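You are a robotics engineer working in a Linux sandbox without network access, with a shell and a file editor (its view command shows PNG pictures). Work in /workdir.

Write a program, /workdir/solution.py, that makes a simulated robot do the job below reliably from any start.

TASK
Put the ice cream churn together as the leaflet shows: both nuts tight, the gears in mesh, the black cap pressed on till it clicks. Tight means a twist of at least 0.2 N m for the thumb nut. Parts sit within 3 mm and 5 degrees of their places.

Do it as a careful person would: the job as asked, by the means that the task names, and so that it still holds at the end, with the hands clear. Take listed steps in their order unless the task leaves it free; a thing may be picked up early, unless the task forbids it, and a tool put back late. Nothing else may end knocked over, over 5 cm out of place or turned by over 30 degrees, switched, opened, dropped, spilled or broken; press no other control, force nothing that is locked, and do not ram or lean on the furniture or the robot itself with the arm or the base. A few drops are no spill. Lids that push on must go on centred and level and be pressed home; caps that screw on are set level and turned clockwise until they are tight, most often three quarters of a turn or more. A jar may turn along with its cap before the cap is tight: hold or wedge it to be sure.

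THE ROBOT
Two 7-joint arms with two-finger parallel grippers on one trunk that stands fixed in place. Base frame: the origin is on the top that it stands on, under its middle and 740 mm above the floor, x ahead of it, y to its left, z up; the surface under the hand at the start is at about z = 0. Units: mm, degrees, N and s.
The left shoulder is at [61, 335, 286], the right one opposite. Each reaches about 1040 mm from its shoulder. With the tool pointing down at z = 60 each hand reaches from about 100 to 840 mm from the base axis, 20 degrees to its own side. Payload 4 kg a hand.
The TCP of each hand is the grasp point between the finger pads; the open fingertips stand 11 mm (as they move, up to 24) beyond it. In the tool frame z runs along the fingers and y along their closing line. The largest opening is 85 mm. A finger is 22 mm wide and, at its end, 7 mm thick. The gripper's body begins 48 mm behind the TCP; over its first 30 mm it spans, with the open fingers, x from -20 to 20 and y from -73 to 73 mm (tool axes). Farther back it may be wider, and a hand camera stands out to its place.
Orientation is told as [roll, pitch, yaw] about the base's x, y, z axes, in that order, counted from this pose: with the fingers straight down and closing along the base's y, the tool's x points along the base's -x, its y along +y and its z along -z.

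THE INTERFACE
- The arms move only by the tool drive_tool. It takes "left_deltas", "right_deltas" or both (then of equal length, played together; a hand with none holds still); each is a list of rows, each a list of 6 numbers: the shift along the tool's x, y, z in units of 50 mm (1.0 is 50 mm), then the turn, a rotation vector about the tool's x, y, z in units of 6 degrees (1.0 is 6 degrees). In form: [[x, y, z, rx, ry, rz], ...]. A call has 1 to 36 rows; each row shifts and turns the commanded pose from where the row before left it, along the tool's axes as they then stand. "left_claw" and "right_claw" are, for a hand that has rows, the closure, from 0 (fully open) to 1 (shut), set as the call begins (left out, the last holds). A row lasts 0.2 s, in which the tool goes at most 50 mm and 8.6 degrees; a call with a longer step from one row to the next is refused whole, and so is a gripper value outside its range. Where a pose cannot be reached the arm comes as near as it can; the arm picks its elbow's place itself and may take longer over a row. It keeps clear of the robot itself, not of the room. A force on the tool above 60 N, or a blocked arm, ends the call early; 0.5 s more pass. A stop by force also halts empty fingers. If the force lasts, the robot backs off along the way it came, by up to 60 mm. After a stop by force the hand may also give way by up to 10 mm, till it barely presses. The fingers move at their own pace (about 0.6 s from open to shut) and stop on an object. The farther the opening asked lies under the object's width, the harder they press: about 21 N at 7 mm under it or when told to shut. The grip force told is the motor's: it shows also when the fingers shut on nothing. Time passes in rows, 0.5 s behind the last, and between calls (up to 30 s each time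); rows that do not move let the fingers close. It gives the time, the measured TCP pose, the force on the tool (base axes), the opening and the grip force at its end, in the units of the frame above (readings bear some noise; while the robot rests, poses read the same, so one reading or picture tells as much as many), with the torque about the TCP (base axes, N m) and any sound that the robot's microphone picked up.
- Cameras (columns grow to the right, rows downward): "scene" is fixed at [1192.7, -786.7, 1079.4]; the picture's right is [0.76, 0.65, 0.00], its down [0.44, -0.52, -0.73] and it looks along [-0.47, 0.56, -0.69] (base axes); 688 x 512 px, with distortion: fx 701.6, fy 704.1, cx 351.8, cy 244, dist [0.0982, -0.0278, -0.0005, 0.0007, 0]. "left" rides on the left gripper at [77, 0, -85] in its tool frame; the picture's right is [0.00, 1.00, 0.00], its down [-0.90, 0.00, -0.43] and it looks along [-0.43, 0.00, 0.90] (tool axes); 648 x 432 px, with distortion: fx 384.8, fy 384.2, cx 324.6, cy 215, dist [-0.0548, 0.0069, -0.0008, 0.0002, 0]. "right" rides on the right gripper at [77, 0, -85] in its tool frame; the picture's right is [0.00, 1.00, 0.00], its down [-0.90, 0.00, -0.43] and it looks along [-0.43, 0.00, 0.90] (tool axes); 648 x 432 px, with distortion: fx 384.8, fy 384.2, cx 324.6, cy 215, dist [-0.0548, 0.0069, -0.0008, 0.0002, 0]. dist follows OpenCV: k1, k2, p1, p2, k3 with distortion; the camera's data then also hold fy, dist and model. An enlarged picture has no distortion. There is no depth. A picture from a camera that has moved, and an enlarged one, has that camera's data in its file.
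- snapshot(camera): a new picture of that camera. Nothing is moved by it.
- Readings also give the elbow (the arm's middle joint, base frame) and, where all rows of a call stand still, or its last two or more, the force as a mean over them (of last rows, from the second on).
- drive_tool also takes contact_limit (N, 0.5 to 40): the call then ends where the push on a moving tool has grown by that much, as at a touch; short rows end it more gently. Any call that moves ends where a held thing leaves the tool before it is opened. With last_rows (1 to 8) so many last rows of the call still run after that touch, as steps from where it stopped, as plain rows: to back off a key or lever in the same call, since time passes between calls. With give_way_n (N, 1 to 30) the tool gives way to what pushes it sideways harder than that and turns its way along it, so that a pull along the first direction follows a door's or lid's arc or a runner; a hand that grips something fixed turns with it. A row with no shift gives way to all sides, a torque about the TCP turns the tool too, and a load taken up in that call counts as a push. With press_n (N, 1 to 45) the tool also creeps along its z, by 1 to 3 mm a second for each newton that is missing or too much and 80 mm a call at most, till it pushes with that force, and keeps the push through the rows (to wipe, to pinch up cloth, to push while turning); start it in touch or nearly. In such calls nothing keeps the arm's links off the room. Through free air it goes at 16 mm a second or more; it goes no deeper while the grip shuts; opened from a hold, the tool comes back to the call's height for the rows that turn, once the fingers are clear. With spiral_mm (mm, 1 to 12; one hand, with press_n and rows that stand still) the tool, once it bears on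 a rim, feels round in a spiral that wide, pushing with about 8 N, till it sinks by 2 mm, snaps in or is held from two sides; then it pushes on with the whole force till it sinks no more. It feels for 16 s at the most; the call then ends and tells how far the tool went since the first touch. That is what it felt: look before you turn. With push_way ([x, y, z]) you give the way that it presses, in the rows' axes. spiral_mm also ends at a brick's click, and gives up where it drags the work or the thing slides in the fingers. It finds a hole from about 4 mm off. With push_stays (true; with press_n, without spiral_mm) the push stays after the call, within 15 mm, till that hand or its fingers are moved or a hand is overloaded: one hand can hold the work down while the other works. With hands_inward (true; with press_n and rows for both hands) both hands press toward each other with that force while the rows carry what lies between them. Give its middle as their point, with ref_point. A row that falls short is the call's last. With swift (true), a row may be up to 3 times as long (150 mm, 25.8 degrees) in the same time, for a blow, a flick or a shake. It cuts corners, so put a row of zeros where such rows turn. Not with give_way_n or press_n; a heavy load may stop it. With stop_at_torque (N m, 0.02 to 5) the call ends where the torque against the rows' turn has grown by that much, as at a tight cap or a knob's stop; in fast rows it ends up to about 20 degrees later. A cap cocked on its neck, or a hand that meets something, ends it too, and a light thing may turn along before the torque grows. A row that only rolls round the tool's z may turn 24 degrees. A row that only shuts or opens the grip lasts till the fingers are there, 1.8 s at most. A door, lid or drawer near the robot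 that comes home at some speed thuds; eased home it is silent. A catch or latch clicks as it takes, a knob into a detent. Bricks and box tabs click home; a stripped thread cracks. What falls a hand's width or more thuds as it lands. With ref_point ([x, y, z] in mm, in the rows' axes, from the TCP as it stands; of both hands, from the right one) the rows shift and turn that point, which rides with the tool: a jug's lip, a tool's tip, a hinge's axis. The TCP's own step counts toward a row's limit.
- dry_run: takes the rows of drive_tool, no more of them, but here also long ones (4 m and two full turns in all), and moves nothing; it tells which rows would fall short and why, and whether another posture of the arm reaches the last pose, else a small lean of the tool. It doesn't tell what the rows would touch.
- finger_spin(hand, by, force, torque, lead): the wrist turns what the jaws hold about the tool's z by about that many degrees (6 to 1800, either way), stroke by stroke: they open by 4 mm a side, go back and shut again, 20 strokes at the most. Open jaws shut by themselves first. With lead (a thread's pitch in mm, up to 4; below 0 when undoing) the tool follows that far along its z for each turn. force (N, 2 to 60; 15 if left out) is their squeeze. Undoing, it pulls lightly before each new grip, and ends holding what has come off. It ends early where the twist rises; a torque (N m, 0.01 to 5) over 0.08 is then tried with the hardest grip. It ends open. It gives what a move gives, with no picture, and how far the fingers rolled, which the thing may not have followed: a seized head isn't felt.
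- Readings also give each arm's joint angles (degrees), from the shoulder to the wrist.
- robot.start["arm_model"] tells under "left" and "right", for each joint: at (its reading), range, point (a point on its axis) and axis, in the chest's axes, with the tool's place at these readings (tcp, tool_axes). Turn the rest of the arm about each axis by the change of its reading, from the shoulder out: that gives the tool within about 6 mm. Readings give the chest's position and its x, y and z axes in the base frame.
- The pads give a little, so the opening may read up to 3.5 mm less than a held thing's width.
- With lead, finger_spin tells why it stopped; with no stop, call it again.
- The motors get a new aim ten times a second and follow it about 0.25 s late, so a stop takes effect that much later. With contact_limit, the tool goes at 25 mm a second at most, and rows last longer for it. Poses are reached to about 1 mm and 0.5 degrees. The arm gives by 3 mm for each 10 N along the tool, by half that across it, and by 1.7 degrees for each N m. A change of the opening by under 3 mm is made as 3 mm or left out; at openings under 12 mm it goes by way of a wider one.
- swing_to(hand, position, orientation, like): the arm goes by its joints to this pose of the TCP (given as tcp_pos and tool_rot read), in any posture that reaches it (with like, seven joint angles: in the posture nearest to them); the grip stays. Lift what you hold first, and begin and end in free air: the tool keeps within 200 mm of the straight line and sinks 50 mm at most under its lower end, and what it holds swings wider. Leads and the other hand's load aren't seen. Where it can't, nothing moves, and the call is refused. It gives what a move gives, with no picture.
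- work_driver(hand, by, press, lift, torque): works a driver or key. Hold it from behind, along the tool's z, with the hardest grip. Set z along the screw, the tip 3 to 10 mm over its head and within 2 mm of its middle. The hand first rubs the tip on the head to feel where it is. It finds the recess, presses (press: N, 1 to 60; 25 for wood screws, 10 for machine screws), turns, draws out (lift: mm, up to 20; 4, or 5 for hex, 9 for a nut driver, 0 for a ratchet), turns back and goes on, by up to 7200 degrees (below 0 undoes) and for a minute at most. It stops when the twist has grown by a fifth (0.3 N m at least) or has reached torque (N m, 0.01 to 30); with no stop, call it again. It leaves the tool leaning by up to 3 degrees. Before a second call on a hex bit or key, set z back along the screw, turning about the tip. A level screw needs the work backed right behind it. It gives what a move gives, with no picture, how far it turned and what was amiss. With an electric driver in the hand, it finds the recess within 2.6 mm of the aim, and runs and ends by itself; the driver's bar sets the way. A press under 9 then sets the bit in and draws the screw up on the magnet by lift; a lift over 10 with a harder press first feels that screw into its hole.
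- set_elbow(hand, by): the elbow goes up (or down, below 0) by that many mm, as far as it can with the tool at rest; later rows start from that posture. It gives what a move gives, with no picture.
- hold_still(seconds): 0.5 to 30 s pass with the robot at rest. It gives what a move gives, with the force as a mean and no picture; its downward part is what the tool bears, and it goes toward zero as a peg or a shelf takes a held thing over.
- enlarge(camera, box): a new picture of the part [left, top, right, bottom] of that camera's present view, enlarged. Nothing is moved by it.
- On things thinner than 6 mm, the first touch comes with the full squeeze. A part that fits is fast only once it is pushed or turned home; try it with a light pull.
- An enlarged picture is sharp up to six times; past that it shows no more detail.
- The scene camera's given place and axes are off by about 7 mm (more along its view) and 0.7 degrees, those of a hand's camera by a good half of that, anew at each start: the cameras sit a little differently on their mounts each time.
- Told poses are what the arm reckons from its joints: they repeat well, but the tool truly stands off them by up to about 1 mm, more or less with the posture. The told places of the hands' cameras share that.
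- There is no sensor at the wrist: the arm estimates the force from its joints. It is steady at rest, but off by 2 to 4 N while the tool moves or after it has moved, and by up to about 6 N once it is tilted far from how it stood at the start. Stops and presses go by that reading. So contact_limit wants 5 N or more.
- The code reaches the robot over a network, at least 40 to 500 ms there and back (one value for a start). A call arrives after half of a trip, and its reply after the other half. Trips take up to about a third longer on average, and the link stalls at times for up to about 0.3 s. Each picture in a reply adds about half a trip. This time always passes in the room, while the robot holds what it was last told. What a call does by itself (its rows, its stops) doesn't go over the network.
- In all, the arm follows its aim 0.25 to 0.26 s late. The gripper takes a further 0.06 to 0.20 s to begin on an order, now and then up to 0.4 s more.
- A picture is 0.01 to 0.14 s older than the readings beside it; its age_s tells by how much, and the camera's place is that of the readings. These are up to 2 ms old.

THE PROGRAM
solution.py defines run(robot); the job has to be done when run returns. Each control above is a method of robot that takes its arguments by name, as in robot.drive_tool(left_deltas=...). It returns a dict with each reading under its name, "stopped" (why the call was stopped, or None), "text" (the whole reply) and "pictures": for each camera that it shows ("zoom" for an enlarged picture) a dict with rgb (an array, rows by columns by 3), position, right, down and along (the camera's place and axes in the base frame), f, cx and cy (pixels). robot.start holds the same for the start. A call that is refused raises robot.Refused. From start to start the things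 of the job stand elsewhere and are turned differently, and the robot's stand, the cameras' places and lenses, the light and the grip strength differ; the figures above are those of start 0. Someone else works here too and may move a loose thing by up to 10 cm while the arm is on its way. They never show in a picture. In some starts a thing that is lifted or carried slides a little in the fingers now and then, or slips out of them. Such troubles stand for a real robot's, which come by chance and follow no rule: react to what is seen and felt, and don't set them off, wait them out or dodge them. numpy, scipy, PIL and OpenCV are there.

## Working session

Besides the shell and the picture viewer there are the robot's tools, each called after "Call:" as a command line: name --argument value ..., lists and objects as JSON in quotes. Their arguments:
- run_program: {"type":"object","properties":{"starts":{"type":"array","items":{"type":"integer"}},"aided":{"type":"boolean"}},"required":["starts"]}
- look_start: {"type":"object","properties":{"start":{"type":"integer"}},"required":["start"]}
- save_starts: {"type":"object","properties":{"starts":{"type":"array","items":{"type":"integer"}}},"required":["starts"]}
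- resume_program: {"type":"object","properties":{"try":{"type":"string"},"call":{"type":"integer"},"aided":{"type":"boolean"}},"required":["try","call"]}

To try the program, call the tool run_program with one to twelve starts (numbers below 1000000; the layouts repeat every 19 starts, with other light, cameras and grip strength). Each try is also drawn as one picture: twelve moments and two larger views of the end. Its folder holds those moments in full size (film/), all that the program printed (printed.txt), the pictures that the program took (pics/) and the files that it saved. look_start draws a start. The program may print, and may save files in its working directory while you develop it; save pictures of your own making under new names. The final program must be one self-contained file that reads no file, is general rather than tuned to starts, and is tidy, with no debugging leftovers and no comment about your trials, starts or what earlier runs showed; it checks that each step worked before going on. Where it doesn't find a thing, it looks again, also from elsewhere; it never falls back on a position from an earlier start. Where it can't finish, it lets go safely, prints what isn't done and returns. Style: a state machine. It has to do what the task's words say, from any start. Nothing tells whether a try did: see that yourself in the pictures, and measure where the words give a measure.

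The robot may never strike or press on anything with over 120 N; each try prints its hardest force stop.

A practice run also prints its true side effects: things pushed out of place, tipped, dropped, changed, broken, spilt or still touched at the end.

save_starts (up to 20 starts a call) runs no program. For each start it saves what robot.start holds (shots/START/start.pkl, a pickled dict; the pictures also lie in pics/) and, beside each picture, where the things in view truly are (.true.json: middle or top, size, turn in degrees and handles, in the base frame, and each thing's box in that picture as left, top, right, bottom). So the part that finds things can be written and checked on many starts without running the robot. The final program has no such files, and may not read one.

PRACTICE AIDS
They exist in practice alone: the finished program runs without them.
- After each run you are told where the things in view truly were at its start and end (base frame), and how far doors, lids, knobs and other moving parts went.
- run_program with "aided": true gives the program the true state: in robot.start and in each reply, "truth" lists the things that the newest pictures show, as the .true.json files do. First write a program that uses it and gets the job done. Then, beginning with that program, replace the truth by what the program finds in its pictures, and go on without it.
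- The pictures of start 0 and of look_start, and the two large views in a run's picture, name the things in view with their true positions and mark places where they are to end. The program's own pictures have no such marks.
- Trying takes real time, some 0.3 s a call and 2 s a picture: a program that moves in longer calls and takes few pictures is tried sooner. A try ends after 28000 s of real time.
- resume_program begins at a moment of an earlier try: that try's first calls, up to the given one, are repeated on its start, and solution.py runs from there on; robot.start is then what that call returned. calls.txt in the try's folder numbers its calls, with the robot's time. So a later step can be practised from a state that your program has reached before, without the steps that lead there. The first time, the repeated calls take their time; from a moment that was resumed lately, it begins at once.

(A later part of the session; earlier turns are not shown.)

```bash
cd /workdir/dev; cat src/g_job.py
```

```text
# ---------------------------------------------------------------- the job

LOOKOUT = 380.0
MOST_SETBACKS = 10
NUT_TORQUE, NUT_PITCH = 0.33, 1.0
FIND_ORDER = [BLOCK, BRIDGE, CANISTER, PADDLE, LID, CRANK, NUT, GEAR, CAP]

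# A thing to measure: the point and span to look at, and how far off it may be in place, in turn and in spin.
Guide = collections.namedtuple("Guide", "thing point span shift swivel spins")


def levelled(frame):
    return pose(frame[:3, 3], turn_onto(frame[:3, 2], Z) @ frame[:3, :3])


class Job:
    """The state machine: each state is a method that returns the next state, or None at the end."""

    def __init__(self, robot):
        self.robot = robot
        self.hands = [Hand(robot, side) for side in ("left", "right")]
        self.hand = self.hands[0]  # the one at work; the other waits at the side
        self.pail, self.board, self.leaflet = Thing(PAIL), Thing(BOARD), Thing(LEAFLET)
        self.parts = [Thing(kind) for kind in LEAFLET_ORDER]
        self.plan = None
        self.last_seen = None  # where a lost part was
        self.setbacks = self.regrasps = 0  # since a part last went home

    def run(self):
        state = self.get_ready
        while state:
            try:
                state = state()
            except (Trouble, self.robot.Refused) as trouble:
                print(f"{state.__name__}: {trouble}")
                self.setbacks += 1
                if isinstance(trouble, Blocked) and self.plan:
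                    self.plan.shun()
                if self.setbacks > MOST_SETBACKS + 3:
                    break
                state = self.mind_slip() if isinstance(trouble, Slipped) else self.recover
                if self.setbacks > MOST_SETBACKS:
                    state = self.give_up
        undone = [part.kind.name for part in self.parts if not part.home]
        print("Not done: " + ", ".join(undone) if undone else "The churn is put together.")

    # ---- what is known

    def known(self, *but):
        things = [self.pail, self.board, self.leaflet, *self.parts]
        return [thing for thing in things if thing.frame is not None and thing not in (*but, self.hand.load)]

    def room(self, *but):
        return Room(self.known(*but), self.board.frame)

    def part(self, kind):
        return next(part for part in self.parts if part.kind is kind)

    def staged(self, views, *but):
        """Tells the views what may stand in their way, other than the given things."""
        things = [(thing.shape, thing.frame) for thing in self.known(self.board, *but)]
        for view in views:
            load = [(self.hand.load.shape, view.tool @ self.hand.hold)] if self.hand.load not in (None, *but) else []
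            view.blockers = [view.fingers, *load, *things]
        return views

    def lose(self, thing):
        self.last_seen, thing.frame, thing.home = thing.middle(), None, False

    def place_pail(self, frame):
        """Notes a new pose of the pail; what is home in it goes along."""
        for part in self.parts:
            if part.home:
                part.frame = frame @ inverse(self.pail.frame) @ part.frame
        self.pail.frame = frame

    def seats(self, part):
        """The free poses in which a part would be home."""
        kind, axis = part.kind, self.pail.frame
        if kind is BLOCK:
            seats = [spun(axis, yaw) @ pose((62, 0, 0)) for yaw in range(45, 360, 90)]
        elif kind is BRIDGE:
            seats = [axis]
        elif kind is NUT:
            seats = [axis @ upright((x, 0, 0), yaw) for x in (STUD_X, -STUD_X) for yaw in ROUND]
        elif kind is GEAR:
            paddle = self.part(PADDLE).frame
            seats = [upright(transform(paddle, (0, 0, PADDLE_LENGTH)), yaw_of(paddle) + yaw) for yaw in range(0, 360, 90)]
        elif kind in (CRANK, CAP):
            pin = transform(self.part(BRIDGE).frame, (0, PIN_Y, 10))
            gear = self.part(GEAR).frame
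            line = np.degrees(np.arctan2(*(pin - gear[:3, 3])[1::-1]))
            in_mesh = line + 186 - wrap(yaw_of(gear) - line, 30) * 12 / 30
            seats = [upright(pin, in_mesh + yaw) for yaw in range(0, 360, 12)]
        elif kind is CANISTER:
            seats = [spun(axis, yaw) for yaw in ROUND]
        else:
            seats = [upright(self.part(CANISTER).frame[:3, 3], yaw) for yaw in ROUND]
        taken = [other.frame for other in self.known(part) if other.kind is kind]
        seats = [raised(seat, axis[2, 3] + kind.seat - seat[2, 3]) for seat in seats
                 if all(level_gap(seat, other) > 25 for other in taken)]
        return np.array([seat for seat in seats if level_gap(seat, part.frame) < 12] or seats).reshape(-1, 4, 4)

    def nearest_seat(self, part, frame):
        return min(self.seats(part), key=lambda seat: gap(seat, frame) + 0.3 * twist_between(seat, frame))

    # ---- moving about

    def way_to(self, tool, opening=None):
        hand = self.hand
        return self.room().route(hand, hand.tool, tool, max(opening or 0, hand.width), hand.cargo())

    def go(self, tool, opening=None):
        hand, path = self.hand, self.way_to(tool, opening)
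        if path is None:
            raise Blocked(f"no clear way for the {hand.side} arm")
        hand.move(path, 30.0 if hand.load else 46.0, opening)
        hand.raise_elbow()

    def park(self):
        self.go(tool_at((400, self.hand.sign * 560, LOOKOUT), np.array([0, 0, 0, -self.hand.sign * 90])))

    def use(self, hand):
        if hand is not self.hand:
            self.park()
            self.hand = hand
        if hand.is_wound():
            self.park()
            hand.unwind()

    def calibrate(self):
        """Calibrates the working hand's camera if it isn't yet, over another background if need be."""
        hand = self.hand
        for attempt in range(4):
            if hand.calibrated:
                return
            if attempt:
                self.go(shifted(hand.tool, (0, -hand.sign * 70, 0)))
            hand.calibrated = hand.calibrate() > 0.6 - 0.1 * attempt

    def wide_view(self, coverage):
        for _ in range(6):
            hand, tool = coverage.best_view(self.hands, self.hand, self.board.frame, self.last_seen)
            self.use(hand)
            if self.way_to(tool):
                break
        self.go(tool)
        self.calibrate()
        if hand.width > 3:
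            hand.set_opening(0)
        view = self.staged([hand.look()])[0]
        coverage.note(view)
        return view

    def close_views(self, place, radius, *but):
        """Two enlarged pictures of a place from different sides."""
        self.use(min(self.hands, key=lambda hand: np.linalg.norm(hand.shoulder - place) + 150 * (hand is not self.hand)))
        self.calibrate()
        views = []
        for _ in range(2):
            ways = [place - view.eye for view in views]
            for tool in itertools.islice(self.room(*but).viewpoints(self.hand, place, radius, ways), 5):
                if self.way_to(tool, FULL_OPENING):
                    self.go(tool, FULL_OPENING)
                    views.append(self.hand.look(place, 2 * radius + 45))
                    break
        return self.staged(views, *but)

    # ---- finding

    def find_pail(self, views):
        """Finds the pail and, the first time, the board. Small changes are left to the close looks to tell."""
        self.staged(views, self.pail)
        frames = [recognise(PAIL, seed, views, 45, PAIL.usual, (BOARD_TOP,)).frame for seed in seeds(PAIL.spot, views, None, 2)]
        frames += [self.pail.frame] if self.pail.frame is not None else []
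        sightings = [track(PAIL, upright((*frame[:2, 3], BOARD_TOP), yaw_of(frame)), views, (3, 3, 0.1), (0.1, 0.1, 2), 6, (0, -4, 4))
                     for frame in frames]
        if not sightings or likeliest(sightings).match < 0.4:
            return
        frame = levelled(likeliest(sightings).frame)
        if self.leaflet.frame is None:
            self.board.frame = self.pail.frame = find_board(frame, self.staged(views, self.pail))
        frame = spun(frame, 180) if abs(wrap(yaw_of(frame) - yaw_of(self.pail.frame))) > 90 else frame
        if gap(frame, self.pail.frame) > 6 or twist_between(frame, self.pail.frame) > 6:
            self.place_pail(frame)

    def find_large(self, kind, views):
        """Looks for one more large part, standing or fallen. Tells whether it found a missing one."""
        for spot, ways, spread in ((kind.spot, kind.usual, 0.25), (kind.fallen_spot, kind.unusual, 0.35)):
            places = seeds(spot, self.staged(views), self.board.frame, 3)
            if ways is PADDLE.usual:
                places.insert(0, transform(self.board.frame, (*PADDLE_HOLDER, 70)))
            for place in places[:3]:
                sighting = recognise(kind, place, self.staged(views), spread * kind.shape.radius + 16, ways)
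                part = sighting.match > 0.46 and sighting.length > 3 * kind.shape.radius and self.adopt(sighting)
                if part and (len(views) > 5 and ways is kind.usual or self.look_closely(part)):
                    return True
        return False

    def find_small(self, kind, views, tried):
        """Looks closely at spots of a small part's colour that aren't tried yet. Tells whether it found a missing part."""
        places = seeds(kind.spot, self.staged(views), self.board.frame, 3)
        for place in [new for new in places if all(np.linalg.norm(new - old) > 15 for old in tried)][:2]:
            tried.append(place)
            close = self.close_views(place, kind.shape.radius + 8)
            if close:
                alike = [other for other in FIND_ORDER if other.spot == kind.spot]
                sighting = likeliest(recognise(other, place, close, 0.3 * kind.shape.radius + 7, other.usual) for other in alike)
                if sighting.match < 0.38 and kind.unusual:
                    sighting = recognise(kind, place, close, 20, kind.unusual)
                if sighting.match > 0.38 and self.adopt(sighting):
                    return True
        return False

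    def adopt(self, sighting):
        """Gives a sighting to a part whose place is unknown, unless it shows a known part again. Returns that part."""
        middle = transform(sighting.frame, sighting.kind.shape.middle)
        same = [part for part in self.parts if part.kind is sighting.kind]
        if any(part.frame is not None and np.linalg.norm(part.middle() - middle) < 14 for part in same):
            return None
        part = next((part for part in same if part.frame is None), None)
        if part:
            part.frame = sighting.frame
        return part

    def check_neighbours(self):
        """Looks whether the loose parts below the hand still lie where they did."""
        view = self.staged([self.hand.look()])[0]
        view.balance(self.board.frame)
        near = [part for part in self.parts if part.frame is not None and not part.home and level_gap(part.frame, view.tool) < 220]
        moved = [part for part in near if is_gone(part, self.staged([view], part)[0])]
        for part in moved:
            self.lose(part)
        if moved:
            raise Trouble(f"the {moved[0].kind.name} has been moved")

    def look_closely(self, part):
        """Measures a part whose pose is roughly known from two sides. Tells whether it is there."""
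        close = self.close_views(part.middle(), part.shape.radius + 10, part)
        sighting = recognise(part.kind, part.middle(), close, 14, [part.frame[:3, :3], *part.kind.usual]) if close else None
        if sighting and sighting.match > 0.38:
            part.frame = sighting.frame
            return True
        self.lose(part)
        return False

    # ---- states: finding and planning

    def get_ready(self):
        for self.hand in self.hands[::-1]:
            self.hand.move([raised(self.hand.tool, max(LOOKOUT - self.hand.tool[2, 3], 1))])
            if self.hand.is_wound():
                self.hand.unwind()
        self.hand = self.hands[1]
        self.use(self.hands[0])
        return self.survey

    def survey(self):
        """Looks over the table from one place after another until every part is found."""
        coverage, views, tried = Coverage(), [], collections.defaultdict(list)
        first_time = self.leaflet.frame is None
        for count in range(1, 15):
            views.append(self.wide_view(coverage))
            if self.pail.frame is None or count == (5 if first_time else 2):
                self.find_pail(views)
            if self.pail.frame is None or count < (5 if first_time else 2):
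                continue
            for view in self.staged(views):
                view.balance(self.board.frame)
            if self.leaflet.frame is None:
                self.last_seen = transform(self.board.frame, (0, 260, 0))
                views.append(self.wide_view(coverage))
                views[-1].balance(self.board.frame)
                self.leaflet.frame, self.last_seen = find_leaflet(self.board.frame, views), None
            for kind in FIND_ORDER:
                found = True
                while found and any(part.kind is kind and part.frame is None for part in self.parts):
                    large = kind.shape.radius > SMALL
                    found = self.find_large(kind, views) if large else self.find_small(kind, views, tried[kind.spot])
            due = [part for part in self.parts if not part.home][0]
            if all(part.frame is not None for part in self.parts) or (count >= 9 and due.frame is not None):
                self.last_seen = None
                return self.choose
        self.setbacks += 3
        raise Trouble("not every part could be found")

    def taker(self, hand, seats):
        """The hand that is to put a part in after this hand has set it down."""
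        tools = np.array([tool_at(seat[:3, 3] + 70 * Z, np.array([0, 0, 0, yaw])) for seat in seats for yaw in (0, 120, 240)])
        return min(self.hands, key=lambda other: other.strain(tools).min() - 0.5 * (other is hand))

    def best_plan(self, due):
        """Straight to the seat if a hand can do that well, else by way of the board."""
        best, least = None, 12.0 + 4 * self.regrasps
        pairs = sorted(itertools.product(self.hands, due), key=lambda pair: np.linalg.norm(pair[0].shoulder - pair[1].middle()))
        for final in (True, False)[:1 + (self.regrasps < 7)]:
            for hand, part in pairs:
                change, seats = 1.5 * (hand is not self.hand), self.seats(part)
                found = self.room(part).plan(hand, part, seats, least - change, None if final else self.taker(hand, seats))
                if found:
                    least, best = found[0] + change - 0.7, found[1]
            if best:
                return best
            least = np.inf
        return None

    def passable(self, plan):
        """Whether there is a way to the part, and one for the part from there to its goal."""
        hand, tool = plan.hand, plan.origin @ plan.grip
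< truncated lines 312-376 >
...    plan, hand, part = self.plan, self.hand, self.plan.thing
        tool = part.frame @ plan.grip
        if hand.feel_to(tool, via=backed(tool, STAND_OFF - 15)) and gap(hand.tool, tool) > 2.5:
            plan.shun()
            self.lose(part)
            raise Trouble(f"the fingers met something on the way to the {part.kind.name}")
        hand.set_opening(0)
        if not max(plan.width - 5, 0.6) < hand.width < plan.width + 3:
            hand.set_opening(plan.opening)
            self.lose(part)
            raise Trouble(f"the fingers didn't close on the {part.kind.name} as they should")
        hand.load, hand.hold = part, inverse(plan.grip) if gap(hand.tool, tool) < 0.5 else inverse(hand.tool) @ part.frame
        if part.kind is NUT and plan.final and level_gap(part.frame, plan.goal) < 3:
            return self.tighten
        hand.move([raised(hand.tool, plan.lift())], 12.0)
        return self.carry

    def measure_hold(self):
        hand = self.hand
        kind = hand.load.kind
        view = hand.look(transform(hand.tool @ hand.hold, kind.shape.middle), 2 * kind.shape.radius + 24)
        sighting = track_held(kind, hand.hold, self.staged([view], hand.load)[0])
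        if sighting.match > 0.3:
            hand.hold = inverse(view.tool) @ sighting.frame
        return sighting.match > 0.3

    def choose_rest(self):
        """Chooses where to set down a part that has swung round between the pads."""
        plan, hand, room, grip = self.plan, self.hand, self.room(), inverse(self.hand.hold)
        spots = room.free_spots([hand], plan.thing.shape.radius)
        goals, costs = room.rests(hand, plan.thing, grip, plan.width, spots)
        found = room.best_goal(hand, plan.thing.kind, grip, plan.width, goals, costs, final=False)
        if found:
            plan.goal, plan.final, plan.hold = found[1], False, hand.hold

    def carry(self):
        plan, hand = self.plan, self.hand
        self.measure_hold()
        if plan.thing.kind.has_toppled(plan.origin) and twist_between(hand.hold, plan.hold) > 12:
            self.choose_rest()
        self.go(plan.hover() @ inverse(hand.hold))
        return self.align if plan.final else self.set_down

    def set_down(self):
        """Sets the part down, to take it anew."""
        plan, hand, part = self.plan, self.hand, self.plan.thing
        self.measure_hold()
        tool = plan.goal @ inverse(hand.hold)
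        hand.feel_to(raised(tool, -2), via=raised(tool, 15))
        self.release()
        self.regrasps += 1
        self.look_closely(part)
        return self.choose

    def release(self):
        """Lets go of the part and draws the hand back."""
        hand, part = self.hand, self.hand.load
        part.frame, hand.load = hand.tool @ hand.hold, None
        hand.set_opening(min(self.plan.width + 9, FULL_OPENING))
        hand.move([backed(hand.tool, 32)], 15.0)

    # ---- states: putting a part in

    def guides(self, kind):
        """What to measure before a part goes in."""
        pail = Guide(self.pail, (0, 0, 100), 230, (3, 3, 0.5), (0.1, 0.1, 1.5), (0, -3, 3))
        canister = Guide(self.part(CANISTER), (0, 0, 115), 130, (2, 2, 1), (0.2, 0.2, 0.1), (0,))
        leaning = Guide(self.part(PADDLE), (0, 0, PADDLE_LENGTH - 15), 60, (3, 3, 0.5), (2, 2, 5), (0,))
        paddle = Guide(self.part(PADDLE), (0, 0, PADDLE_LENGTH - 8), 36, (1.5, 1.5, 0.5), (0.2, 0.2, 8), (0, 15, -15, 30, -30, 45))
        bridge = Guide(self.part(BRIDGE), (0, 15, 10), 200, (2, 2, 1), (0.2, 0.2, 1.5), (0,))
        gear = Guide(self.part(GEAR), (0, 0, 10), 50, (1.5, 1.5, 0.7), (0.5, 0.5, 5), (0, 10, -10))
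        return {CANISTER: [pail], BLOCK: [pail], PADDLE: [canister], LID: [canister, leaning], BRIDGE: [pail, paddle],
                NUT: [pail], GEAR: [paddle], CRANK: [bridge, gear], CAP: [bridge]}[kind]

    def outlooks(self, guides):
        """Two poses of the tool near the present one from which the camera sees the guides past the load."""
        hand, tools = self.hand, self.room().nearby(self.hand)
        lengths = np.zeros((len(tools), len(guides)))
        for (row, tool), (column, guide) in itertools.product(enumerate(tools), enumerate(guides)):
            camera, thing = hand.camera(tool), guide.thing
            camera.blockers = [(finger_shape(round(hand.width)), tool), (hand.load.shape, tool @ hand.hold),
                               *((other.shape, other.frame) for other in self.known(self.board, thing))]
            index = thing.shape.contour(transform(inverse(thing.frame), camera.eye))
            index = index[np.linalg.norm(thing.shape.points[index] - guide.point, axis=1) < guide.span / 2]
            points = transform(thing.frame, thing.shape.points[index[::1 + len(index) // 120]])
            seen = camera.inside(camera.project(points), 8) & ~camera.blocked(points, [(thing.shape, thing.frame)])
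            lengths[row, column] = seen.mean() / np.linalg.norm(points.mean(0) - camera.eye)
        scores = (lengths / (lengths.max(0) + 1e-9)).min(1) - np.array([gap(tool, hand.tool) for tool in tools]) / 350
        first = tools[scores.argmax()]
        return tools[np.argmax(scores + [min(level_gap(tool, first), 50) / 50 for tool in tools])], first

    def align(self):
        """Measures the held part and what takes it with one camera, so that the camera's errors cancel."""
        plan, hand, kind = self.plan, self.hand, self.plan.thing.kind
        above, guides = hand.tool, self.guides(kind)
        views = [[] for _ in guides]
        for tool in self.outlooks(guides):
            hand.move([above, tool], 20.0)
            for guide, seen in zip(guides, views):
                seen.append(hand.look(transform(guide.thing.frame, guide.point), guide.span))
        hand.move([above], 20.0)
        if not self.measure_hold():
            raise Trouble(f"the {kind.name} can't be made out in the fingers")
        for (thing, _, _, shift, swivel, spins), seen in zip(guides, views):
            sighting = track(thing.kind, thing.frame, self.staged(seen, thing), shift, swivel, 7, spins)
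            if sighting.match < 0.3:
                self.last_seen = self.pail.middle()
                raise Trouble(f"the {thing.kind.name} isn't where it was")
            if thing is self.pail:
                self.place_pail(levelled(sighting.frame))
            else:
                thing.frame = sighting.frame
        plan.goal = self.nearest_seat(plan.thing, plan.goal)
        cramped = self.room().hand_gap(hand, plan.goal @ inverse(hand.hold), hand.width + 3) < 0.3
        askew = kind is NUT and (np.linalg.norm(hand.hold[:2, 3]) > 2.5 or angle_between(hand.hold[:3, 2], -Z) > 4)
        if cramped or askew:
            raise Trouble(f"the {kind.name} can't be put in as it is held")
        return self.insert

    def height_left(self):
        return (self.hand.tool @ self.hand.hold)[2, 3] - self.plan.goal[2, 3]

    def thread_on_paddle(self):
        """Brings the held part's hole over the top of the paddle's shaft, which may lean, and a little way down it."""
        hand, top = self.hand, transform(self.part(PADDLE).frame, (0, 0, PADDLE_LENGTH))
        tool = pose(top, self.plan.goal[:3, :3]) @ inverse(hand.hold)
        hand.move([raised(tool, 8)], 8.0)
        if hand.feel_to(raised(tool, -14 if hand.load.kind is LID else -6)):
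            hand.press(-Z, 5.0, 3.0)

    def has_slid(self):
        """Measures the hold anew and tells whether the part has moved in the fingers."""
        hand, before = self.hand, self.hand.hold
        self.measure_hold()
        if gap(hand.hold, before) < 1.5 and twist_between(hand.hold, before) < 2:
            hand.hold = before
        return hand.hold is not before

    def insert(self):
        """Lowers the part onto its seat; where it catches, it feels round for the way, then tries it turned a little."""
        plan, hand, kind = self.plan, self.hand, self.plan.thing.kind
        hand.sounds.clear()
        if kind in (LID, BRIDGE):
            self.thread_on_paddle()
            height = max(self.height_left() - 4, 0)
        else:
            height = kind.entry - kind.seat + 6
            hand.move([raised(plan.goal, height) @ inverse(hand.hold)], 8.0)
        for twist in (0, 1, -1, 2, -2)[:5 if kind.wiggle else 2]:
            seated = spun(plan.goal, twist * kind.wiggle) @ inverse(hand.hold)
            hand.feel_to(raised(seated, -2), via=raised(seated, height))
            if self.height_left() > kind.slack and (twist or not self.has_slid()):
                hand.press(-Z, min(kind.push, 10), 3.0)
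            if self.height_left() < kind.slack:
                break
            hand.move([raised(hand.tool, 3)], 5.0)
            height = self.height_left()
        else:
            raise Trouble(f"the {kind.name} stays {self.height_left():.0f} mm above its seat")
        if level_gap(hand.tool @ hand.hold, plan.goal) > 4.5 or (kind is NUT and self.height_left() < 3):
            raise Trouble(f"the {kind.name} has gone down beside its seat")
        return {NUT: self.tighten, LID: self.press_home, CAP: self.press_home}.get(kind, self.let_go)

    def press_home(self):
        self.hand.press(-Z, self.plan.thing.kind.push)
        return self.let_go

    def tighten(self):
        """Spins the nut down its stud till the twist rises. After every two turns the hand is centred on it anew."""
        plan, hand = self.plan, self.hand
        height, hand.load = self.height_left(), None
        for _ in range(7):
            plan.thing.frame = raised(plan.goal, height)
            stopped = hand.call("finger_spin", hand=hand.side, by=720, force=15, torque=NUT_TORQUE, lead=NUT_PITCH)["stopped"]
            if stopped:
                break
            height = max(height - 2 * NUT_PITCH, 0)
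            hand.move([tool_at(plan.goal[:3, 3] + (height + hand.hold[2, 3]) * Z, attitude(hand.tool) * (0, 0, 0, 1))], 5.0)
        if "torque asked for" not in str(stopped):
            raise Trouble(f"the thumb nut doesn't get tight: {stopped}")
        hand.move([backed(hand.tool, 32)], 15.0)
        return self.verify

    def let_go(self):
        self.release()
        clicked = any(word in sound for sound in self.hand.sounds for word in ("click", "snap"))
        return self.snap_cap if self.plan.thing.kind is CAP and not clicked else self.verify

    def snap_cap(self):
        """Presses the cap down with the shut fingertips till it clicks."""
        hand, cap, clear = self.hand, self.plan.thing, self.hand.tool
        hand.set_opening(0)
        hand.move([pose(transform(cap.frame, (0, 0, 22)) + fingertip(0) * Z, clear[:3, :3])], 8.0)
        hand.press(-Z, 38.0)
        hand.move([clear], 8.0)
        cap.frame = self.plan.goal
        return self.verify

    def sight_on_seat(self, views):
        """The part just put in, as it sits on its seat or a little over it."""
        kind, seat = self.plan.thing.kind, upright(self.plan.goal[:3, 3], yaw_of(self.plan.thing.frame))
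        return likeliest(track(kind, seat @ pose(rise * Z, rotation), views, (1, 1, 1.5), (0.3, 0.3, 4))
                         for rise in (0, 3, 6) for rotation in kind.play)

    def is_seated(self, sighting):
        kind, frame, seat = sighting.kind, sighting.frame, self.plan.goal
        return (sighting.match > kind.plain and gap(frame, seat) < 3 and tilt_of(frame) < 5
                and (kind is not BRIDGE or twist_between(frame, seat) < 2.5))

    def verify(self):
        """Looks at the part just put in, and from two other sides if it doesn't seem home."""
        hand, part = self.hand, self.plan.thing
        opening = min(2 * part.shape.radius + 20, FULL_OPENING)
        if self.room().hand_gap(hand, hand.tool, opening) > 5:
            hand.set_opening(opening)
        sighting = self.sight_on_seat(self.staged([hand.look(part.middle(), 2 * part.shape.radius + 30)], part))
        if not self.is_seated(sighting):
            close = self.close_views(part.middle(), part.shape.radius + 10, part)
            sighting = self.sight_on_seat(close) if close else sighting
            if close and sighting.match < part.kind.plain:
                sighting = recognise(part.kind, part.middle(), close, 14, part.kind.usual, self.plan.goal[2, 3] + np.arange(0, 25, 6))
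        part.frame = sighting.frame
        if sighting.match < part.kind.plain:
            self.lose(part)
        if not self.is_seated(sighting):
            raise Trouble(f"the {part.kind.name} isn't home")
        if part.kind is LID:
            paddle = self.part(PADDLE)
            paddle.frame = upright((*part.frame[:2, 3], paddle.frame[2, 3]), yaw_of(paddle.frame))
        part.home, self.setbacks, self.regrasps = True, 0, 0
        for hand in self.hands:
            hand.shunned.clear()
        return self.choose

    # ---- states: setbacks and endings

    def mind_slip(self):
        """Notes that the part has left the fingers. If it was over its seat, it may have fallen into place."""
        hand, part = self.hand, self.hand.load
        part.frame, hand.load = hand.tool @ hand.hold, None
        if self.plan.final and level_gap(part.frame, self.plan.goal) < 10:
            part.frame = self.plan.goal
            return self.inspect_seat
        self.lose(part)
        return self.recover

    def inspect_seat(self):
        self.back_off()
        return self.verify

    def back_off(self):
        """Takes the hand out of wherever it has got stuck."""
        hand = self.hand
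        if not hand.load:
            hand.move([backed(hand.tool, STAND_OFF if hand.tool[2, 3] < 240 else 1)], 10.0)
        elif level_gap(hand.tool @ hand.hold, self.plan.goal) < 15:
            hand.move([raised(hand.tool, max((self.plan.hover() - hand.tool @ hand.hold)[2, 3], 1))], 10.0)

    def recover(self):
        """With empty fingers it plans anew. With a part it tries once more, then puts the part back."""
        self.back_off()
        if not self.hand.load:
            return self.choose
        self.plan.failures += 1
        stuck = self.last_seen is not None or self.plan.failures > 1
        return self.put_back if stuck and level_gap(self.plan.origin, self.pail.frame) > 100 else self.carry

    def put_back(self):
        """Takes the held part back to where it lay."""
        self.plan.shun()
        self.plan.goal, self.plan.final = self.plan.origin, False
        return self.carry

    def give_up(self):
        """Sets down what is held, where it lay if there is a way, and takes the hand clear."""
        hand = self.hand
        self.back_off()
        if hand.load:
            above = raised(self.plan.origin, LIFT) @ inverse(hand.hold)
            if self.way_to(above):
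                self.go(above)
            hand.feel_to(raised(hand.tool, -(hand.tool @ hand.hold)[2, 3]))
            self.release()
        return self.finish

    def finish(self):
        self.park()


def run(robot):
    Job(robot).run()
```

```bash
cd /workdir/dev; sed -n 305,380p src/g_job.py
```

```text
                return best
            least = np.inf
        return None

    def passable(self, plan):
        """Whether there is a way to the part, and one for the part from there to its goal."""
        hand, tool = plan.hand, plan.origin @ plan.grip
        cargo = transform(plan.hold, plan.thing.shape.sparse)
        return (self.room().route(hand, hand.tool, backed(tool, STAND_OFF), max(plan.opening, hand.width))
                and self.room(plan.thing).route(hand, raised(tool, plan.lift()), plan.hover() @ plan.grip, plan.width, cargo))

    def choose(self):
        """Plans the leaflet's next step."""
        waiting = [part for part in self.parts if not part.home]
        if not waiting:
            return self.finish
        due = [part for part in waiting if part.kind is waiting[0].kind and part.frame is not None]
        if not due or self.last_seen is not None:
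            return self.survey
        for _ in range(8):
            self.plan = self.best_plan(due)
            if self.plan is None:
                break
            if self.passable(self.plan):
                return self.approach
            self.plan.shun()
        return self.drag

    def drag(self):
        """Draws a part that no hand can take a little way into the open, to find it anew there."""
        part = next(part for part in self.parts if not part.home and part.frame is not None)
        room = self.room(part)
        strokes = [(*stroke, hand) for hand in self.hands for stroke in room.drags(hand, part)]
        for _, first, last, hand in sorted(strokes, key=lambda stroke: -stroke[0])[:6]:
            self.use(hand)
            if self.way_to(raised(first, STAND_OFF)):
                self.go(raised(first, STAND_OFF))
                hand.set_opening(0)
                if hand.feel_to(raised(first, -12), via=raised(first, 15)):
                    hand.follow([shifted(hand.tool, last[:3, 3] - first[:3, 3])], 4.0, **hand.pushing(-Z, 10.0))
                break
        self.lose(part)
        raise Trouble(f"no hand could take the {part.kind.name} as it lay")

    # ---- states: taking a part

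    def approach(self):
        plan, part = self.plan, self.plan.thing
        self.use(plan.hand)
        self.calibrate()
        hand, before = self.hand, backed(part.frame @ plan.grip, STAND_OFF)
        path = self.way_to(before, plan.opening)
        if path is None:
            raise Blocked(f"no clear way to the {part.kind.name}")
        high = max([0] + [index for index, tool in enumerate(path) if tool[2, 3] > max(before[2, 3], TALLEST_LOOSE + 25)])
        hand.move(path[:high + 1], 46.0, plan.opening)
        hand.raise_elbow()
        if self.setbacks < MOST_SETBACKS / 2:
            self.check_neighbours()
        hand.move([*path[high + 1:], before], 30.0)
        view = hand.look(part.middle(), 2 * part.shape.radius + 30)
        sighting = track(part.kind, part.frame, self.staged([view], part), (2, 2, 0.5), (1, 1, 2), 8)
        if sighting.match < 0.35:
            self.lose(part)
            raise Trouble(f"the {part.kind.name} isn't where it was")
        moved, part.frame, plan.origin = gap(part.frame, sighting.frame), sighting.frame, sighting.frame
        if moved > 6:
            raise Trouble(f"the {part.kind.name} has been moved")
        return self.grasp

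    def grasp(self):
        plan, hand, part = self.plan, self.hand, self.plan.thing
        tool = part.frame @ plan.grip
        if hand.feel_to(tool, via=backed(tool, STAND_OFF - 15)) and gap(hand.tool, tool) > 2.5:
            plan.shun()
            self.lose(part)
```

```bash
cd /workdir/dev; cat src/f_room.py
```

```text
# ---------------------------------------------------------------- planning round what is known to stand in the room

SAFE_GAP = 22.0
TALLEST_LOOSE = 135.0
STAND_OFF, LIFT = 45.0, 35.0


def backed(tool, distance):
    return tool @ pose((0, 0, -distance))


def raised(frame, height):
    return shifted(frame, (0, 0, height))


def crowding(clearance):
    return 6.0 / max(clearance, 0.5)


class Plan:
    """A hand takes a thing by a grip (the tool in the thing's frame) and brings it to a goal."""

    def __init__(self, hand, thing, grip, width, opening, goal, final):
        self.hand, self.thing, self.grip, self.width, self.opening = hand, thing, grip, width, opening
        self.origin, self.goal, self.final = thing.frame, goal, final
        self.hold = inverse(grip)  # the hold for which the goal was chosen
        self.failures = 0

    def lift(self):
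        """How far the thing is lifted at first; a toppled one needs room to swing down between the pads."""
        return LIFT + 1.4 * self.thing.shape.radius * self.thing.kind.has_toppled(self.origin)

    def hover(self):
        """The thing's pose over the goal."""
        return raised(self.goal, self.thing.kind.hover if self.final else LIFT)

    def shun(self):
        """Makes grips like this one dearer from now on."""
        self.hand.shunned.append(self.origin @ self.grip)


class Room:
    """The ground and the given things, as obstacles."""

    def __init__(self, things, board):
        self.things = [thing for thing in things if thing.frame is not None]
        self.board = board
        self.cloud = np.vstack([(0, 0, -1000), *(transform(thing.frame, thing.shape.cloud) for thing in self.things)])
        self.tree = cKDTree(self.cloud)
        self._patches = {}

    def heights(self, points):
        """How far points are above the board or, beside it, above the table."""
        if self.board is None:
            return points[..., 2]
        local = transform(inverse(self.board), points)
        return points[..., 2] - BOARD_TOP * np.all(np.abs(local[..., :2] - BOARD_MIDDLE) < BOARD_HALF, axis=-1)

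    def ground_gap(self, tools, opening):
        corners = gripper_corners(round(opening))
        return self.heights(corners @ np.swapaxes(tools[..., :3, :3], -1, -2) + tools[..., None, :3, 3]).min(-1)

    def hand_gap(self, hand, tool, opening, most=SAFE_GAP + 3):
        """How near the hand and the forearm come to any thing."""
        cell = tuple(np.round(tool[:3, 3] / 40))
        if cell not in self._patches:
            near = np.linalg.norm(self.cloud - np.multiply(cell, 40), axis=1) < 245
            self._patches[cell] = self.cloud[near & (self.cloud[:, 2] > cell[2] * 40 - 90)].astype(np.float32)
        wrist = backed(tool, WRIST)[:3, 3]
        arm = np.vstack([np.linspace(backed(tool, 150)[:3, 3], wrist, 5), np.linspace(wrist, hand.posture(tool)[3], 7)])
        most = min(most, self.tree.query(arm, distance_upper_bound=55 + most)[0].min() - 55)
        return gripper_gap(transform(inverse(tool), self._patches[cell]), opening, most)

    def free_gap(self, hand, tool, opening, cargo=NO_CARGO):
        """How near the hand or its cargo comes to any thing or to the ground."""
        points = transform(tool, cargo)
        return min(self.hand_gap(hand, tool, opening), self.ground_gap(tool, opening), self.heights(points).min(initial=30),
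                   self.tree.query(points, distance_upper_bound=30)[0].min(initial=30))

    def route(self, hand, start, goal, opening, cargo=NO_CARGO):
        """A clear path for the tool: straight if it may be, else up, across and down. None if there is none."""
        first, last = attitude(start), attitude(goal)
        ends = [self.free_gap(hand, end, opening, cargo) for end in (start, goal)]
        hanging = np.vstack([cargo, (0, 0, fingertip(opening))])
        turns = sorted((wrap(last[3] - first[3]) + whole for whole in (0, 360, -360)), key=abs)
        for level, yaw in itertools.product((0, *range(120, 440, 25)), turns):
            last[3] = first[3] + yaw
            up, down = (self._column(hand, end, level) for end in (start, goal))
            low, high = up[-1][:3, 3], down[-1][:3, 3]
            count = int(max(np.linalg.norm(high - low) / 25, np.abs(last - first).max() / 12)) + 2
            crossing = [tool_at(low + (high - low) * s, first + (last - first) * s) for s in np.linspace(0, 1, count)]
            if level:
                crossing[1:-1] = [self._within_reach(hand, tool) for tool in crossing[1:-1]]
            path = [*up, *crossing[1:-1], *down[::-1]]
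            far = [tool for tool in crossing if min(level_gap(tool, start), level_gap(tool, goal)) > 60]
            if not self._playable(hand, path) or any(transform(tool, hanging)[:, 2].min() < TALLEST_LOOSE for tool in far):
                continue
            checks = [(tool, min(SAFE_GAP, ends[0] - 2 + 0.3 * gap(tool, start), ends[1] - 2 + 0.3 * gap(tool, goal)))
                      for tool in crossing]
            checks += [(tool, min(end, 8) - 2) for column, end in zip((up, down), ends) for tool in column[1:]]
            if all(self.free_gap(hand, tool, opening, cargo) >= need for tool, need in checks[::3] + checks[1::3] + checks[2::3]):
                return path[1:]
        return None

    def _column(self, hand, tool, level):
        """Poses from the tool's up to a level: straight up as far as the arm reaches."""
        rise, span = max(level - tool[2, 3], 0), hand.posture(tool)[0]
        heights = np.linspace(0, rise, int(np.ceil(rise / 25)) + 1)[1:]
        return [tool, *(self._within_reach(hand, raised(tool, height), max(span, 715)) for height in heights)]

    @staticmethod
    def _within_reach(hand, tool, span=715):
        reach = backed(tool, WRIST)[:3, 3] - hand.shoulder
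        flat = np.linalg.norm(reach[:2])
        allowed = np.sqrt(np.clip(flat ** 2, 300 ** 2 - reach[2] ** 2, max(span ** 2 - reach[2] ** 2, 0)))
        return shifted(tool, reach * (1, 1, 0) * (allowed / flat - 1))

    @staticmethod
    def _playable(hand, path):
        span, bend, roll, _ = hand.posture(np.array(path))
        roll = np.unwrap(np.append(hand.roll if path[0] is hand.tool else roll[0], roll), period=360)[1:]
        return (span.max() < max(728, span[0] + 1) and bend.max() < max(114, bend[0] + 1) and bend.min() > min(10, bend[0] - 1)
                and np.abs(roll).max() < max(170, abs(roll[0]) + 5) and abs(roll[-1]) < 175)

    def nearby(self, hand):
        """The present pose of the tool and those round it to which the way is clear, the near ones first."""
        tools, cargo = [hand.tool], hand.cargo()
        for distance, lift, angle in itertools.product((35, 70, 105), (5, 40), range(0, 360, 45)):
            tool = shifted(hand.tool, distance * heading(angle) + lift * Z)
            if np.isfinite(hand.strain(tool)) and all(self.free_gap(hand, blend(hand.tool, tool, share), hand.width, cargo) > 8
                                                      for share in np.linspace(0, 1, distance // 17 + 1)[1:]):
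                tools.append(tool)
        return tools

    def in_sight(self, eye, target, radius):
        """Whether no thing stands between an eye and a ball round the target."""
        length = np.linalg.norm(eye - target)
        steps = np.arange(radius + 6, length, 8.0)
        distances = self.tree.query(target + np.outer(steps, unit(eye - target)), distance_upper_bound=30)[0]
        return bool(np.all(distances > np.minimum(radius * 0.7, 20) * (1 - steps / length) + 2))

    def viewpoints(self, hand, target, radius, unlike=()):
        """Poses of the tool, best first, from which the camera sees the target along a way unlike the given ones."""
        outward = unit((target - hand.shoulder) * (1, 1, 0))
        yaw = attitude(hand.tool)[3]
        tools, sights = [], []
        for lean, turned in itertools.product((0, 20, 40, -15), range(0, 360, 30)):
            rotation = tool_at(target, np.append(np.cross(outward, Z) * lean, yaw + turned))[:3, :3]
            for ahead, aside, distance in itertools.product((0.1, 0.4), (-0.4, 0, 0.4), (250, 310, 390)):
                sights.append(rotation @ unit((-ahead, aside, 1)))
                tools.append(pose(target - sights[-1] * (distance + radius) - rotation @ CAMERA_MOUNT[:3, 3], rotation))
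        tools, sights = np.array(tools), np.array(sights)
        costs = (2 * hand.strain(tools) + np.abs(hand.posture(tools)[2] - hand.roll) / 90 + 3 * (1 + tools[:, 2, 2])
                 + np.linalg.norm(tools[:, :3, 3] - hand.tool[:3, 3], axis=1) / 250
                 + np.linalg.norm(tools[:, :3, 3] - target, axis=1) / 100 + 20 * (sights[:, 2] + np.cos(0.4)) ** 2)
        for way in unlike:
            costs += np.maximum(35 - np.degrees(np.arccos(np.clip(sights @ unit(way), -1, 1))), 0) / 4
        costs[tools[:, 2, 3] < 220] = np.inf
        hidden_ones = []
        for tool in tools[np.argsort(costs)[:min(np.isfinite(costs).sum(), 150)]]:
            if self.hand_gap(hand, tool, FULL_OPENING) > SAFE_GAP:
                if self.in_sight(transform(tool, CAMERA_MOUNT[:3, 3]), target, radius):
                    yield tool
                else:
                    hidden_ones.append(tool)
        yield from hidden_ones[:3]

    def free_spots(self, hands, radius, count=3):
        """Open places on the board, handy for all these hands, to set a part down."""
        spots = transform(self.board, grid((360, 20), (110, 20), (0, 1)) + (*BOARD_MIDDLE, 0))
        spots[:, 2] = BOARD_TOP
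        low = self.tree.query(spots + (0, 0, 15))[0]
        high = self.tree.query(spots + (0, 0, 110))[0]
        distances = np.array([np.linalg.norm((spots - hand.shoulder)[:, :2], axis=1) for hand in hands])
        scores = (np.minimum(low - radius, 60) + np.minimum(high, 170) / 2
                  - np.abs(distances - 520).max(0) / 4 - np.maximum(distances.max(0) - 640, 0))
        return peaks(spots, np.where(low > min(radius, 0.4 * radius + 20) + 12, scores, -np.inf), count, 70)

    def _picks(self, hand, thing, final):
        """Grips that this hand can reach without touching the ground, the cheapest first."""
        grips, widths, slants, sides, costs = thing.kind.grips()
        tools = thing.frame @ grips
        keep = tools[:, 2, 2] < (-0.2 if thing.kind.has_toppled(thing.frame) else -0.45)
        if final:
            keep &= (slants <= thing.kind.slant) & ((sides == 0) | (thing.kind.slant > 0))
            costs = costs + slants / 20
        grips, widths, costs, tools = grips[keep], widths[keep], costs[keep], tools[keep]
        costs = costs + hand.strain(tools) + hand.strain(backed(tools, STAND_OFF)) + 3 * (1 + tools[:, 2, 2])
        costs += np.abs(hand.posture(tools)[2] - hand.roll) / 400
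        for tool in hand.shunned:
            costs += 5 * ((np.linalg.norm(tools[:, :3, 3] - tool[:3, 3], axis=1) < 25)
                          & (np.einsum("nij,ij->n", tools[:, :3, :3], tool[:3, :3]) > 1 + 2 * np.cos(np.radians(40))))
        settle = self.heights(transform(thing.frame, thing.shape.cloud)).min()
        for width in np.unique(widths):
            rows = np.flatnonzero((widths == width) & np.isfinite(costs))
            above = self.ground_gap(tools[rows], width) - (settle if settle < 3 else 0)
            costs[rows] += np.where(above > 0.6, np.maximum(2.5 - above, 0) * 0.6, np.inf)
        order = np.argsort(costs)[:np.isfinite(costs).sum()]
        return zip(costs[order], grips[order], widths[order])

    def _headroom(self, shape, frames):
        """For poses of a part on its side: the room, up to 80 mm, for a hand that leans toward its top."""
        axes = frames[:, None, :3, 2]
        tops = frames[:, None, :3, 3] + axes * shape.vertices[:, 2].max()
        places = tops + (axes + Z) * np.array([60, 110, 160])[:, None]
        return np.minimum(self.tree.query(places, distance_upper_bound=80)[0].min(1), 80)

    def rests(self, hand, thing, grip, width, spots):
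        """Poses on the board in which the thing is easier to take than now, with their costs."""
        closing, goals, costs = grip[:3, 1], [], []
        rests = [(turn(closing, sign * tilt), 4.0 if tilt > 45 else 0.0, 0.03 * (tilt % 90))
                 for tilt in thing.kind.rests for sign in (1, -1)[:1 + (tilt > 0)]
                 if tilt < 45 or tilt < tilt_of(thing.frame) - 30]
        lie, axis = thing.frame[:3, :3], thing.frame[:3, 2]
        if tilt_of(thing.frame) > 40:
            rests.append((turn_onto(axis, axis * (1, 1, 0)) @ lie if thing.kind.body else lie, 12.0, 0.0))
        for rotation, unfinished, wobble in rests:
            if (rotation @ grip[:3, :3])[2, 2] > -0.45:
                continue
            foot = (thing.shape.vertices @ rotation[2]).min()
            drop = max(1.2 - (transform(grip, gripper_corners(round(width))) @ rotation[2]).min() + foot, 0)
            if drop > 3:
                continue
            middle = rotation @ thing.shape.middle
            lying = pose((-middle[0], -middle[1], drop - foot), rotation)
            for rank, spot in enumerate(spots):
                placed = np.array([upright(spot, yaw) @ lying for yaw in range(0, 360, 30)])
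                away = np.maximum(placed[:, :3, 2] @ unit((spot - hand.shoulder) * (1, 1, 0)), 0)
                cramped = 1 - self._headroom(thing.shape, placed) / 80 if unfinished else 0
                goals.append(placed)
                costs.append(unfinished + wobble + 0.6 * drop + 0.3 * rank + 8 * away + 12 * cramped
                             + 3 * (1 + (rotation @ grip[:3, :3])[2, 2]))
        return (np.concatenate(goals), np.concatenate(costs)) if goals else (np.zeros((0, 4, 4)), np.zeros(0))

    def best_goal(self, hand, kind, grip, width, goals, costs, final, most=np.inf, roll=None):
        """Of the goals for a held part, the cheapest at which there is room to let go of it: (cost, goal) or None."""
        tools = goals @ grip
        above = tools.copy()
        above[:, 2, 3] += kind.hover if final else LIFT
        costs = costs + hand.strain(tools) + hand.strain(above)
        costs += np.abs(hand.posture(tools)[2] - (hand.roll if roll is None else roll)) / 400
        best = None
        for index in np.argsort(costs)[:12]:
            if costs[index] >= most:
                break
            clearance = self.hand_gap(hand, tools[index], min(width + 6, FULL_OPENING), 12)
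            if not final:
                points = transform(goals[index], kind.shape.sparse)
                clearance = min(clearance, self.tree.query(points, distance_upper_bound=18)[0].min() - 6)
            if clearance > 1.0 and costs[index] + crowding(clearance) - crowding(12) < most:
                most = costs[index] + crowding(clearance) - crowding(12)
                best = most, goals[index]
        return best

    def plan(self, hand, thing, seats, least=np.inf, taker=None):
        """The best way for a hand to bring a thing to one of the seats or, given a taker, to a pose on the board
        that is easier for that hand. Returns (cost, plan), or None if there is no way that costs less than least."""
        final = taker is None
        spots = [] if final else self.free_spots((hand, taker), thing.shape.radius)
        patience = (600 if least > 6 else 60) if final else 5000
        best = None
        for count, (cost, grip, width) in enumerate(self._picks(hand, thing, final)):
            if cost >= least or count > patience:
                break
            tool = thing.frame @ grip
            goals, costs = (seats, np.zeros(len(seats))) if final else self.rests(hand, thing, grip, width, spots)
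            if not len(goals) or cost + costs.min() >= least:
                continue
            for spare in (22, 14, 8):
                opening = min(width + spare, FULL_OPENING)
                clearance = self.hand_gap(hand, tool, opening, 12)
                if clearance > 4:
                    break
            cost += crowding(clearance) - crowding(12) + (22 - spare) / 20
            if clearance < 1.0 or cost + costs.min() >= least or self.ground_gap(tool, opening) < -2:
                continue
            found = self.best_goal(hand, thing.kind, grip, width, goals, costs, final, least - cost, hand.posture(tool)[2])
            if found and thing.kind.can_pinch(grip, width) and all(
                    self.hand_gap(hand, backed(tool, back), opening, 3) > 1 for back in (20, 45)):
                least = cost + found[0]
                best = least, Plan(hand, thing, grip, width, opening, found[1], final)
                patience = min(patience, count + (40 if final else 1500))
        return best

    def drags(self, hand, thing):
        """Strokes by which the shut fingertips, set on a thing, draw it into the open: (merit, first pose, last pose)."""
        cloud = transform(thing.frame, thing.shape.cloud)
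        hand_place = thing.middle() + thing.frame[:3, 2] * (thing.shape.radius + 70) + 90 * Z
        for way, length in itertools.product(map(heading, range(0, 360, 30)), (60, 110)):
            gaps = [self.tree.query(cloud + way * step)[0].min() for step in range(0, length + 1, 10)]
            if min(gaps) < min(gaps[0], 6) - 2 or gaps[-1] < 6:
                continue
            room = min(gaps[-1], 30) + min(self.tree.query(hand_place + way * length)[0], 120) / 2
            for ahead, lean, yaw in itertools.product((0, 0.3), (0, 20), range(0, 360, 45)):
                spot = thing.middle() + way * ahead * thing.shape.radius
                spot[2] = cloud[np.linalg.norm((cloud - spot)[:, :2], axis=1) < 9, 2].max(initial=0)
                first = backed(tool_at(spot, np.append(np.cross(Z, way) * lean, yaw)), fingertip(0))
                stroke = np.array([shifted(first, way * step) for step in np.linspace(0, length, 5)])
                merit = room - 10 * hand.strain(stroke).max() - 20 * ahead - lean / 4
                if merit > -np.inf and self.heights(spot) > 3 and all(self.hand_gap(hand, tool, 0) > 6 for tool in stroke):
                    yield merit, stroke[0], stroke[-1]


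class Coverage:
    """How much each place on the table is still worth a look, and from where to look next."""

    def __init__(self):
        self.places = grid((TABLE_HALF[0], 30), (TABLE_HALF[1], 30), (0, 1)) + (*TABLE_MIDDLE, 25)
        self.unseen = np.ones(len(self.places))
        self.used = set()

    def best_view(self, hands, active, board, near=None):
        """The hand and the pose of its tool, high over everything, that shows the most that is worth seeing."""
        if board is None:
            outside = np.abs(self.places[:, :2] - (500, 0)) - 200
        else:
            outside = np.abs(transform(inverse(board), self.places)[:, :2] - BOARD_MIDDLE) - BOARD_HALF - 40
        worth = self.unseen * (0.03 + np.exp(-np.linalg.norm(np.maximum(outside, 0), axis=1) / 50))
        if near is not None:
            worth *= 0.1 + np.exp(-(np.linalg.norm((self.places - near)[:, :2], axis=1) / 200) ** 2)
        options = []
        for hand, x, y, yaw in itertools.product(hands, (300, 420, 540, 640), (-100, 60, 220, 380, 540), range(0, 360, 45)):
            tool = tool_at((x, hand.sign * y, 380), np.array([0, 0, 0, yaw]))
            if (hand.side, x, y, yaw) not in self.used and np.isfinite(hand.strain(tool)):
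                gain = worth @ self._quality(hand.camera(tool))
                options.append((gain * (1 if hand is active else 0.6), (hand.side, x, y, yaw), hand, tool))
        _, key, hand, tool = max(options, key=lambda option: option[0])
        self.used.add(key)
        return hand, tool

    def _quality(self, camera):
        """How well each place shows, with the shut fingers at the bottom of the picture."""
        pixels = camera.project(self.places)
        behind_fingers = pixels[:, 1] - 250 > 1.2 * np.maximum(np.abs(pixels[:, 0] - 324) - 45, 0)
        steepness = (camera.eye[2] - self.places[:, 2]) / np.linalg.norm(camera.eye - self.places, axis=1)
        return (camera.inside(pixels, 25) & ~behind_fingers) * steepness ** 2

    def note(self, view):
        hidden_places = view.blocked(self.places)
        self.unseen *= 1 - self._quality(view) * np.where(hidden_places, 0.3, 0.9)
```

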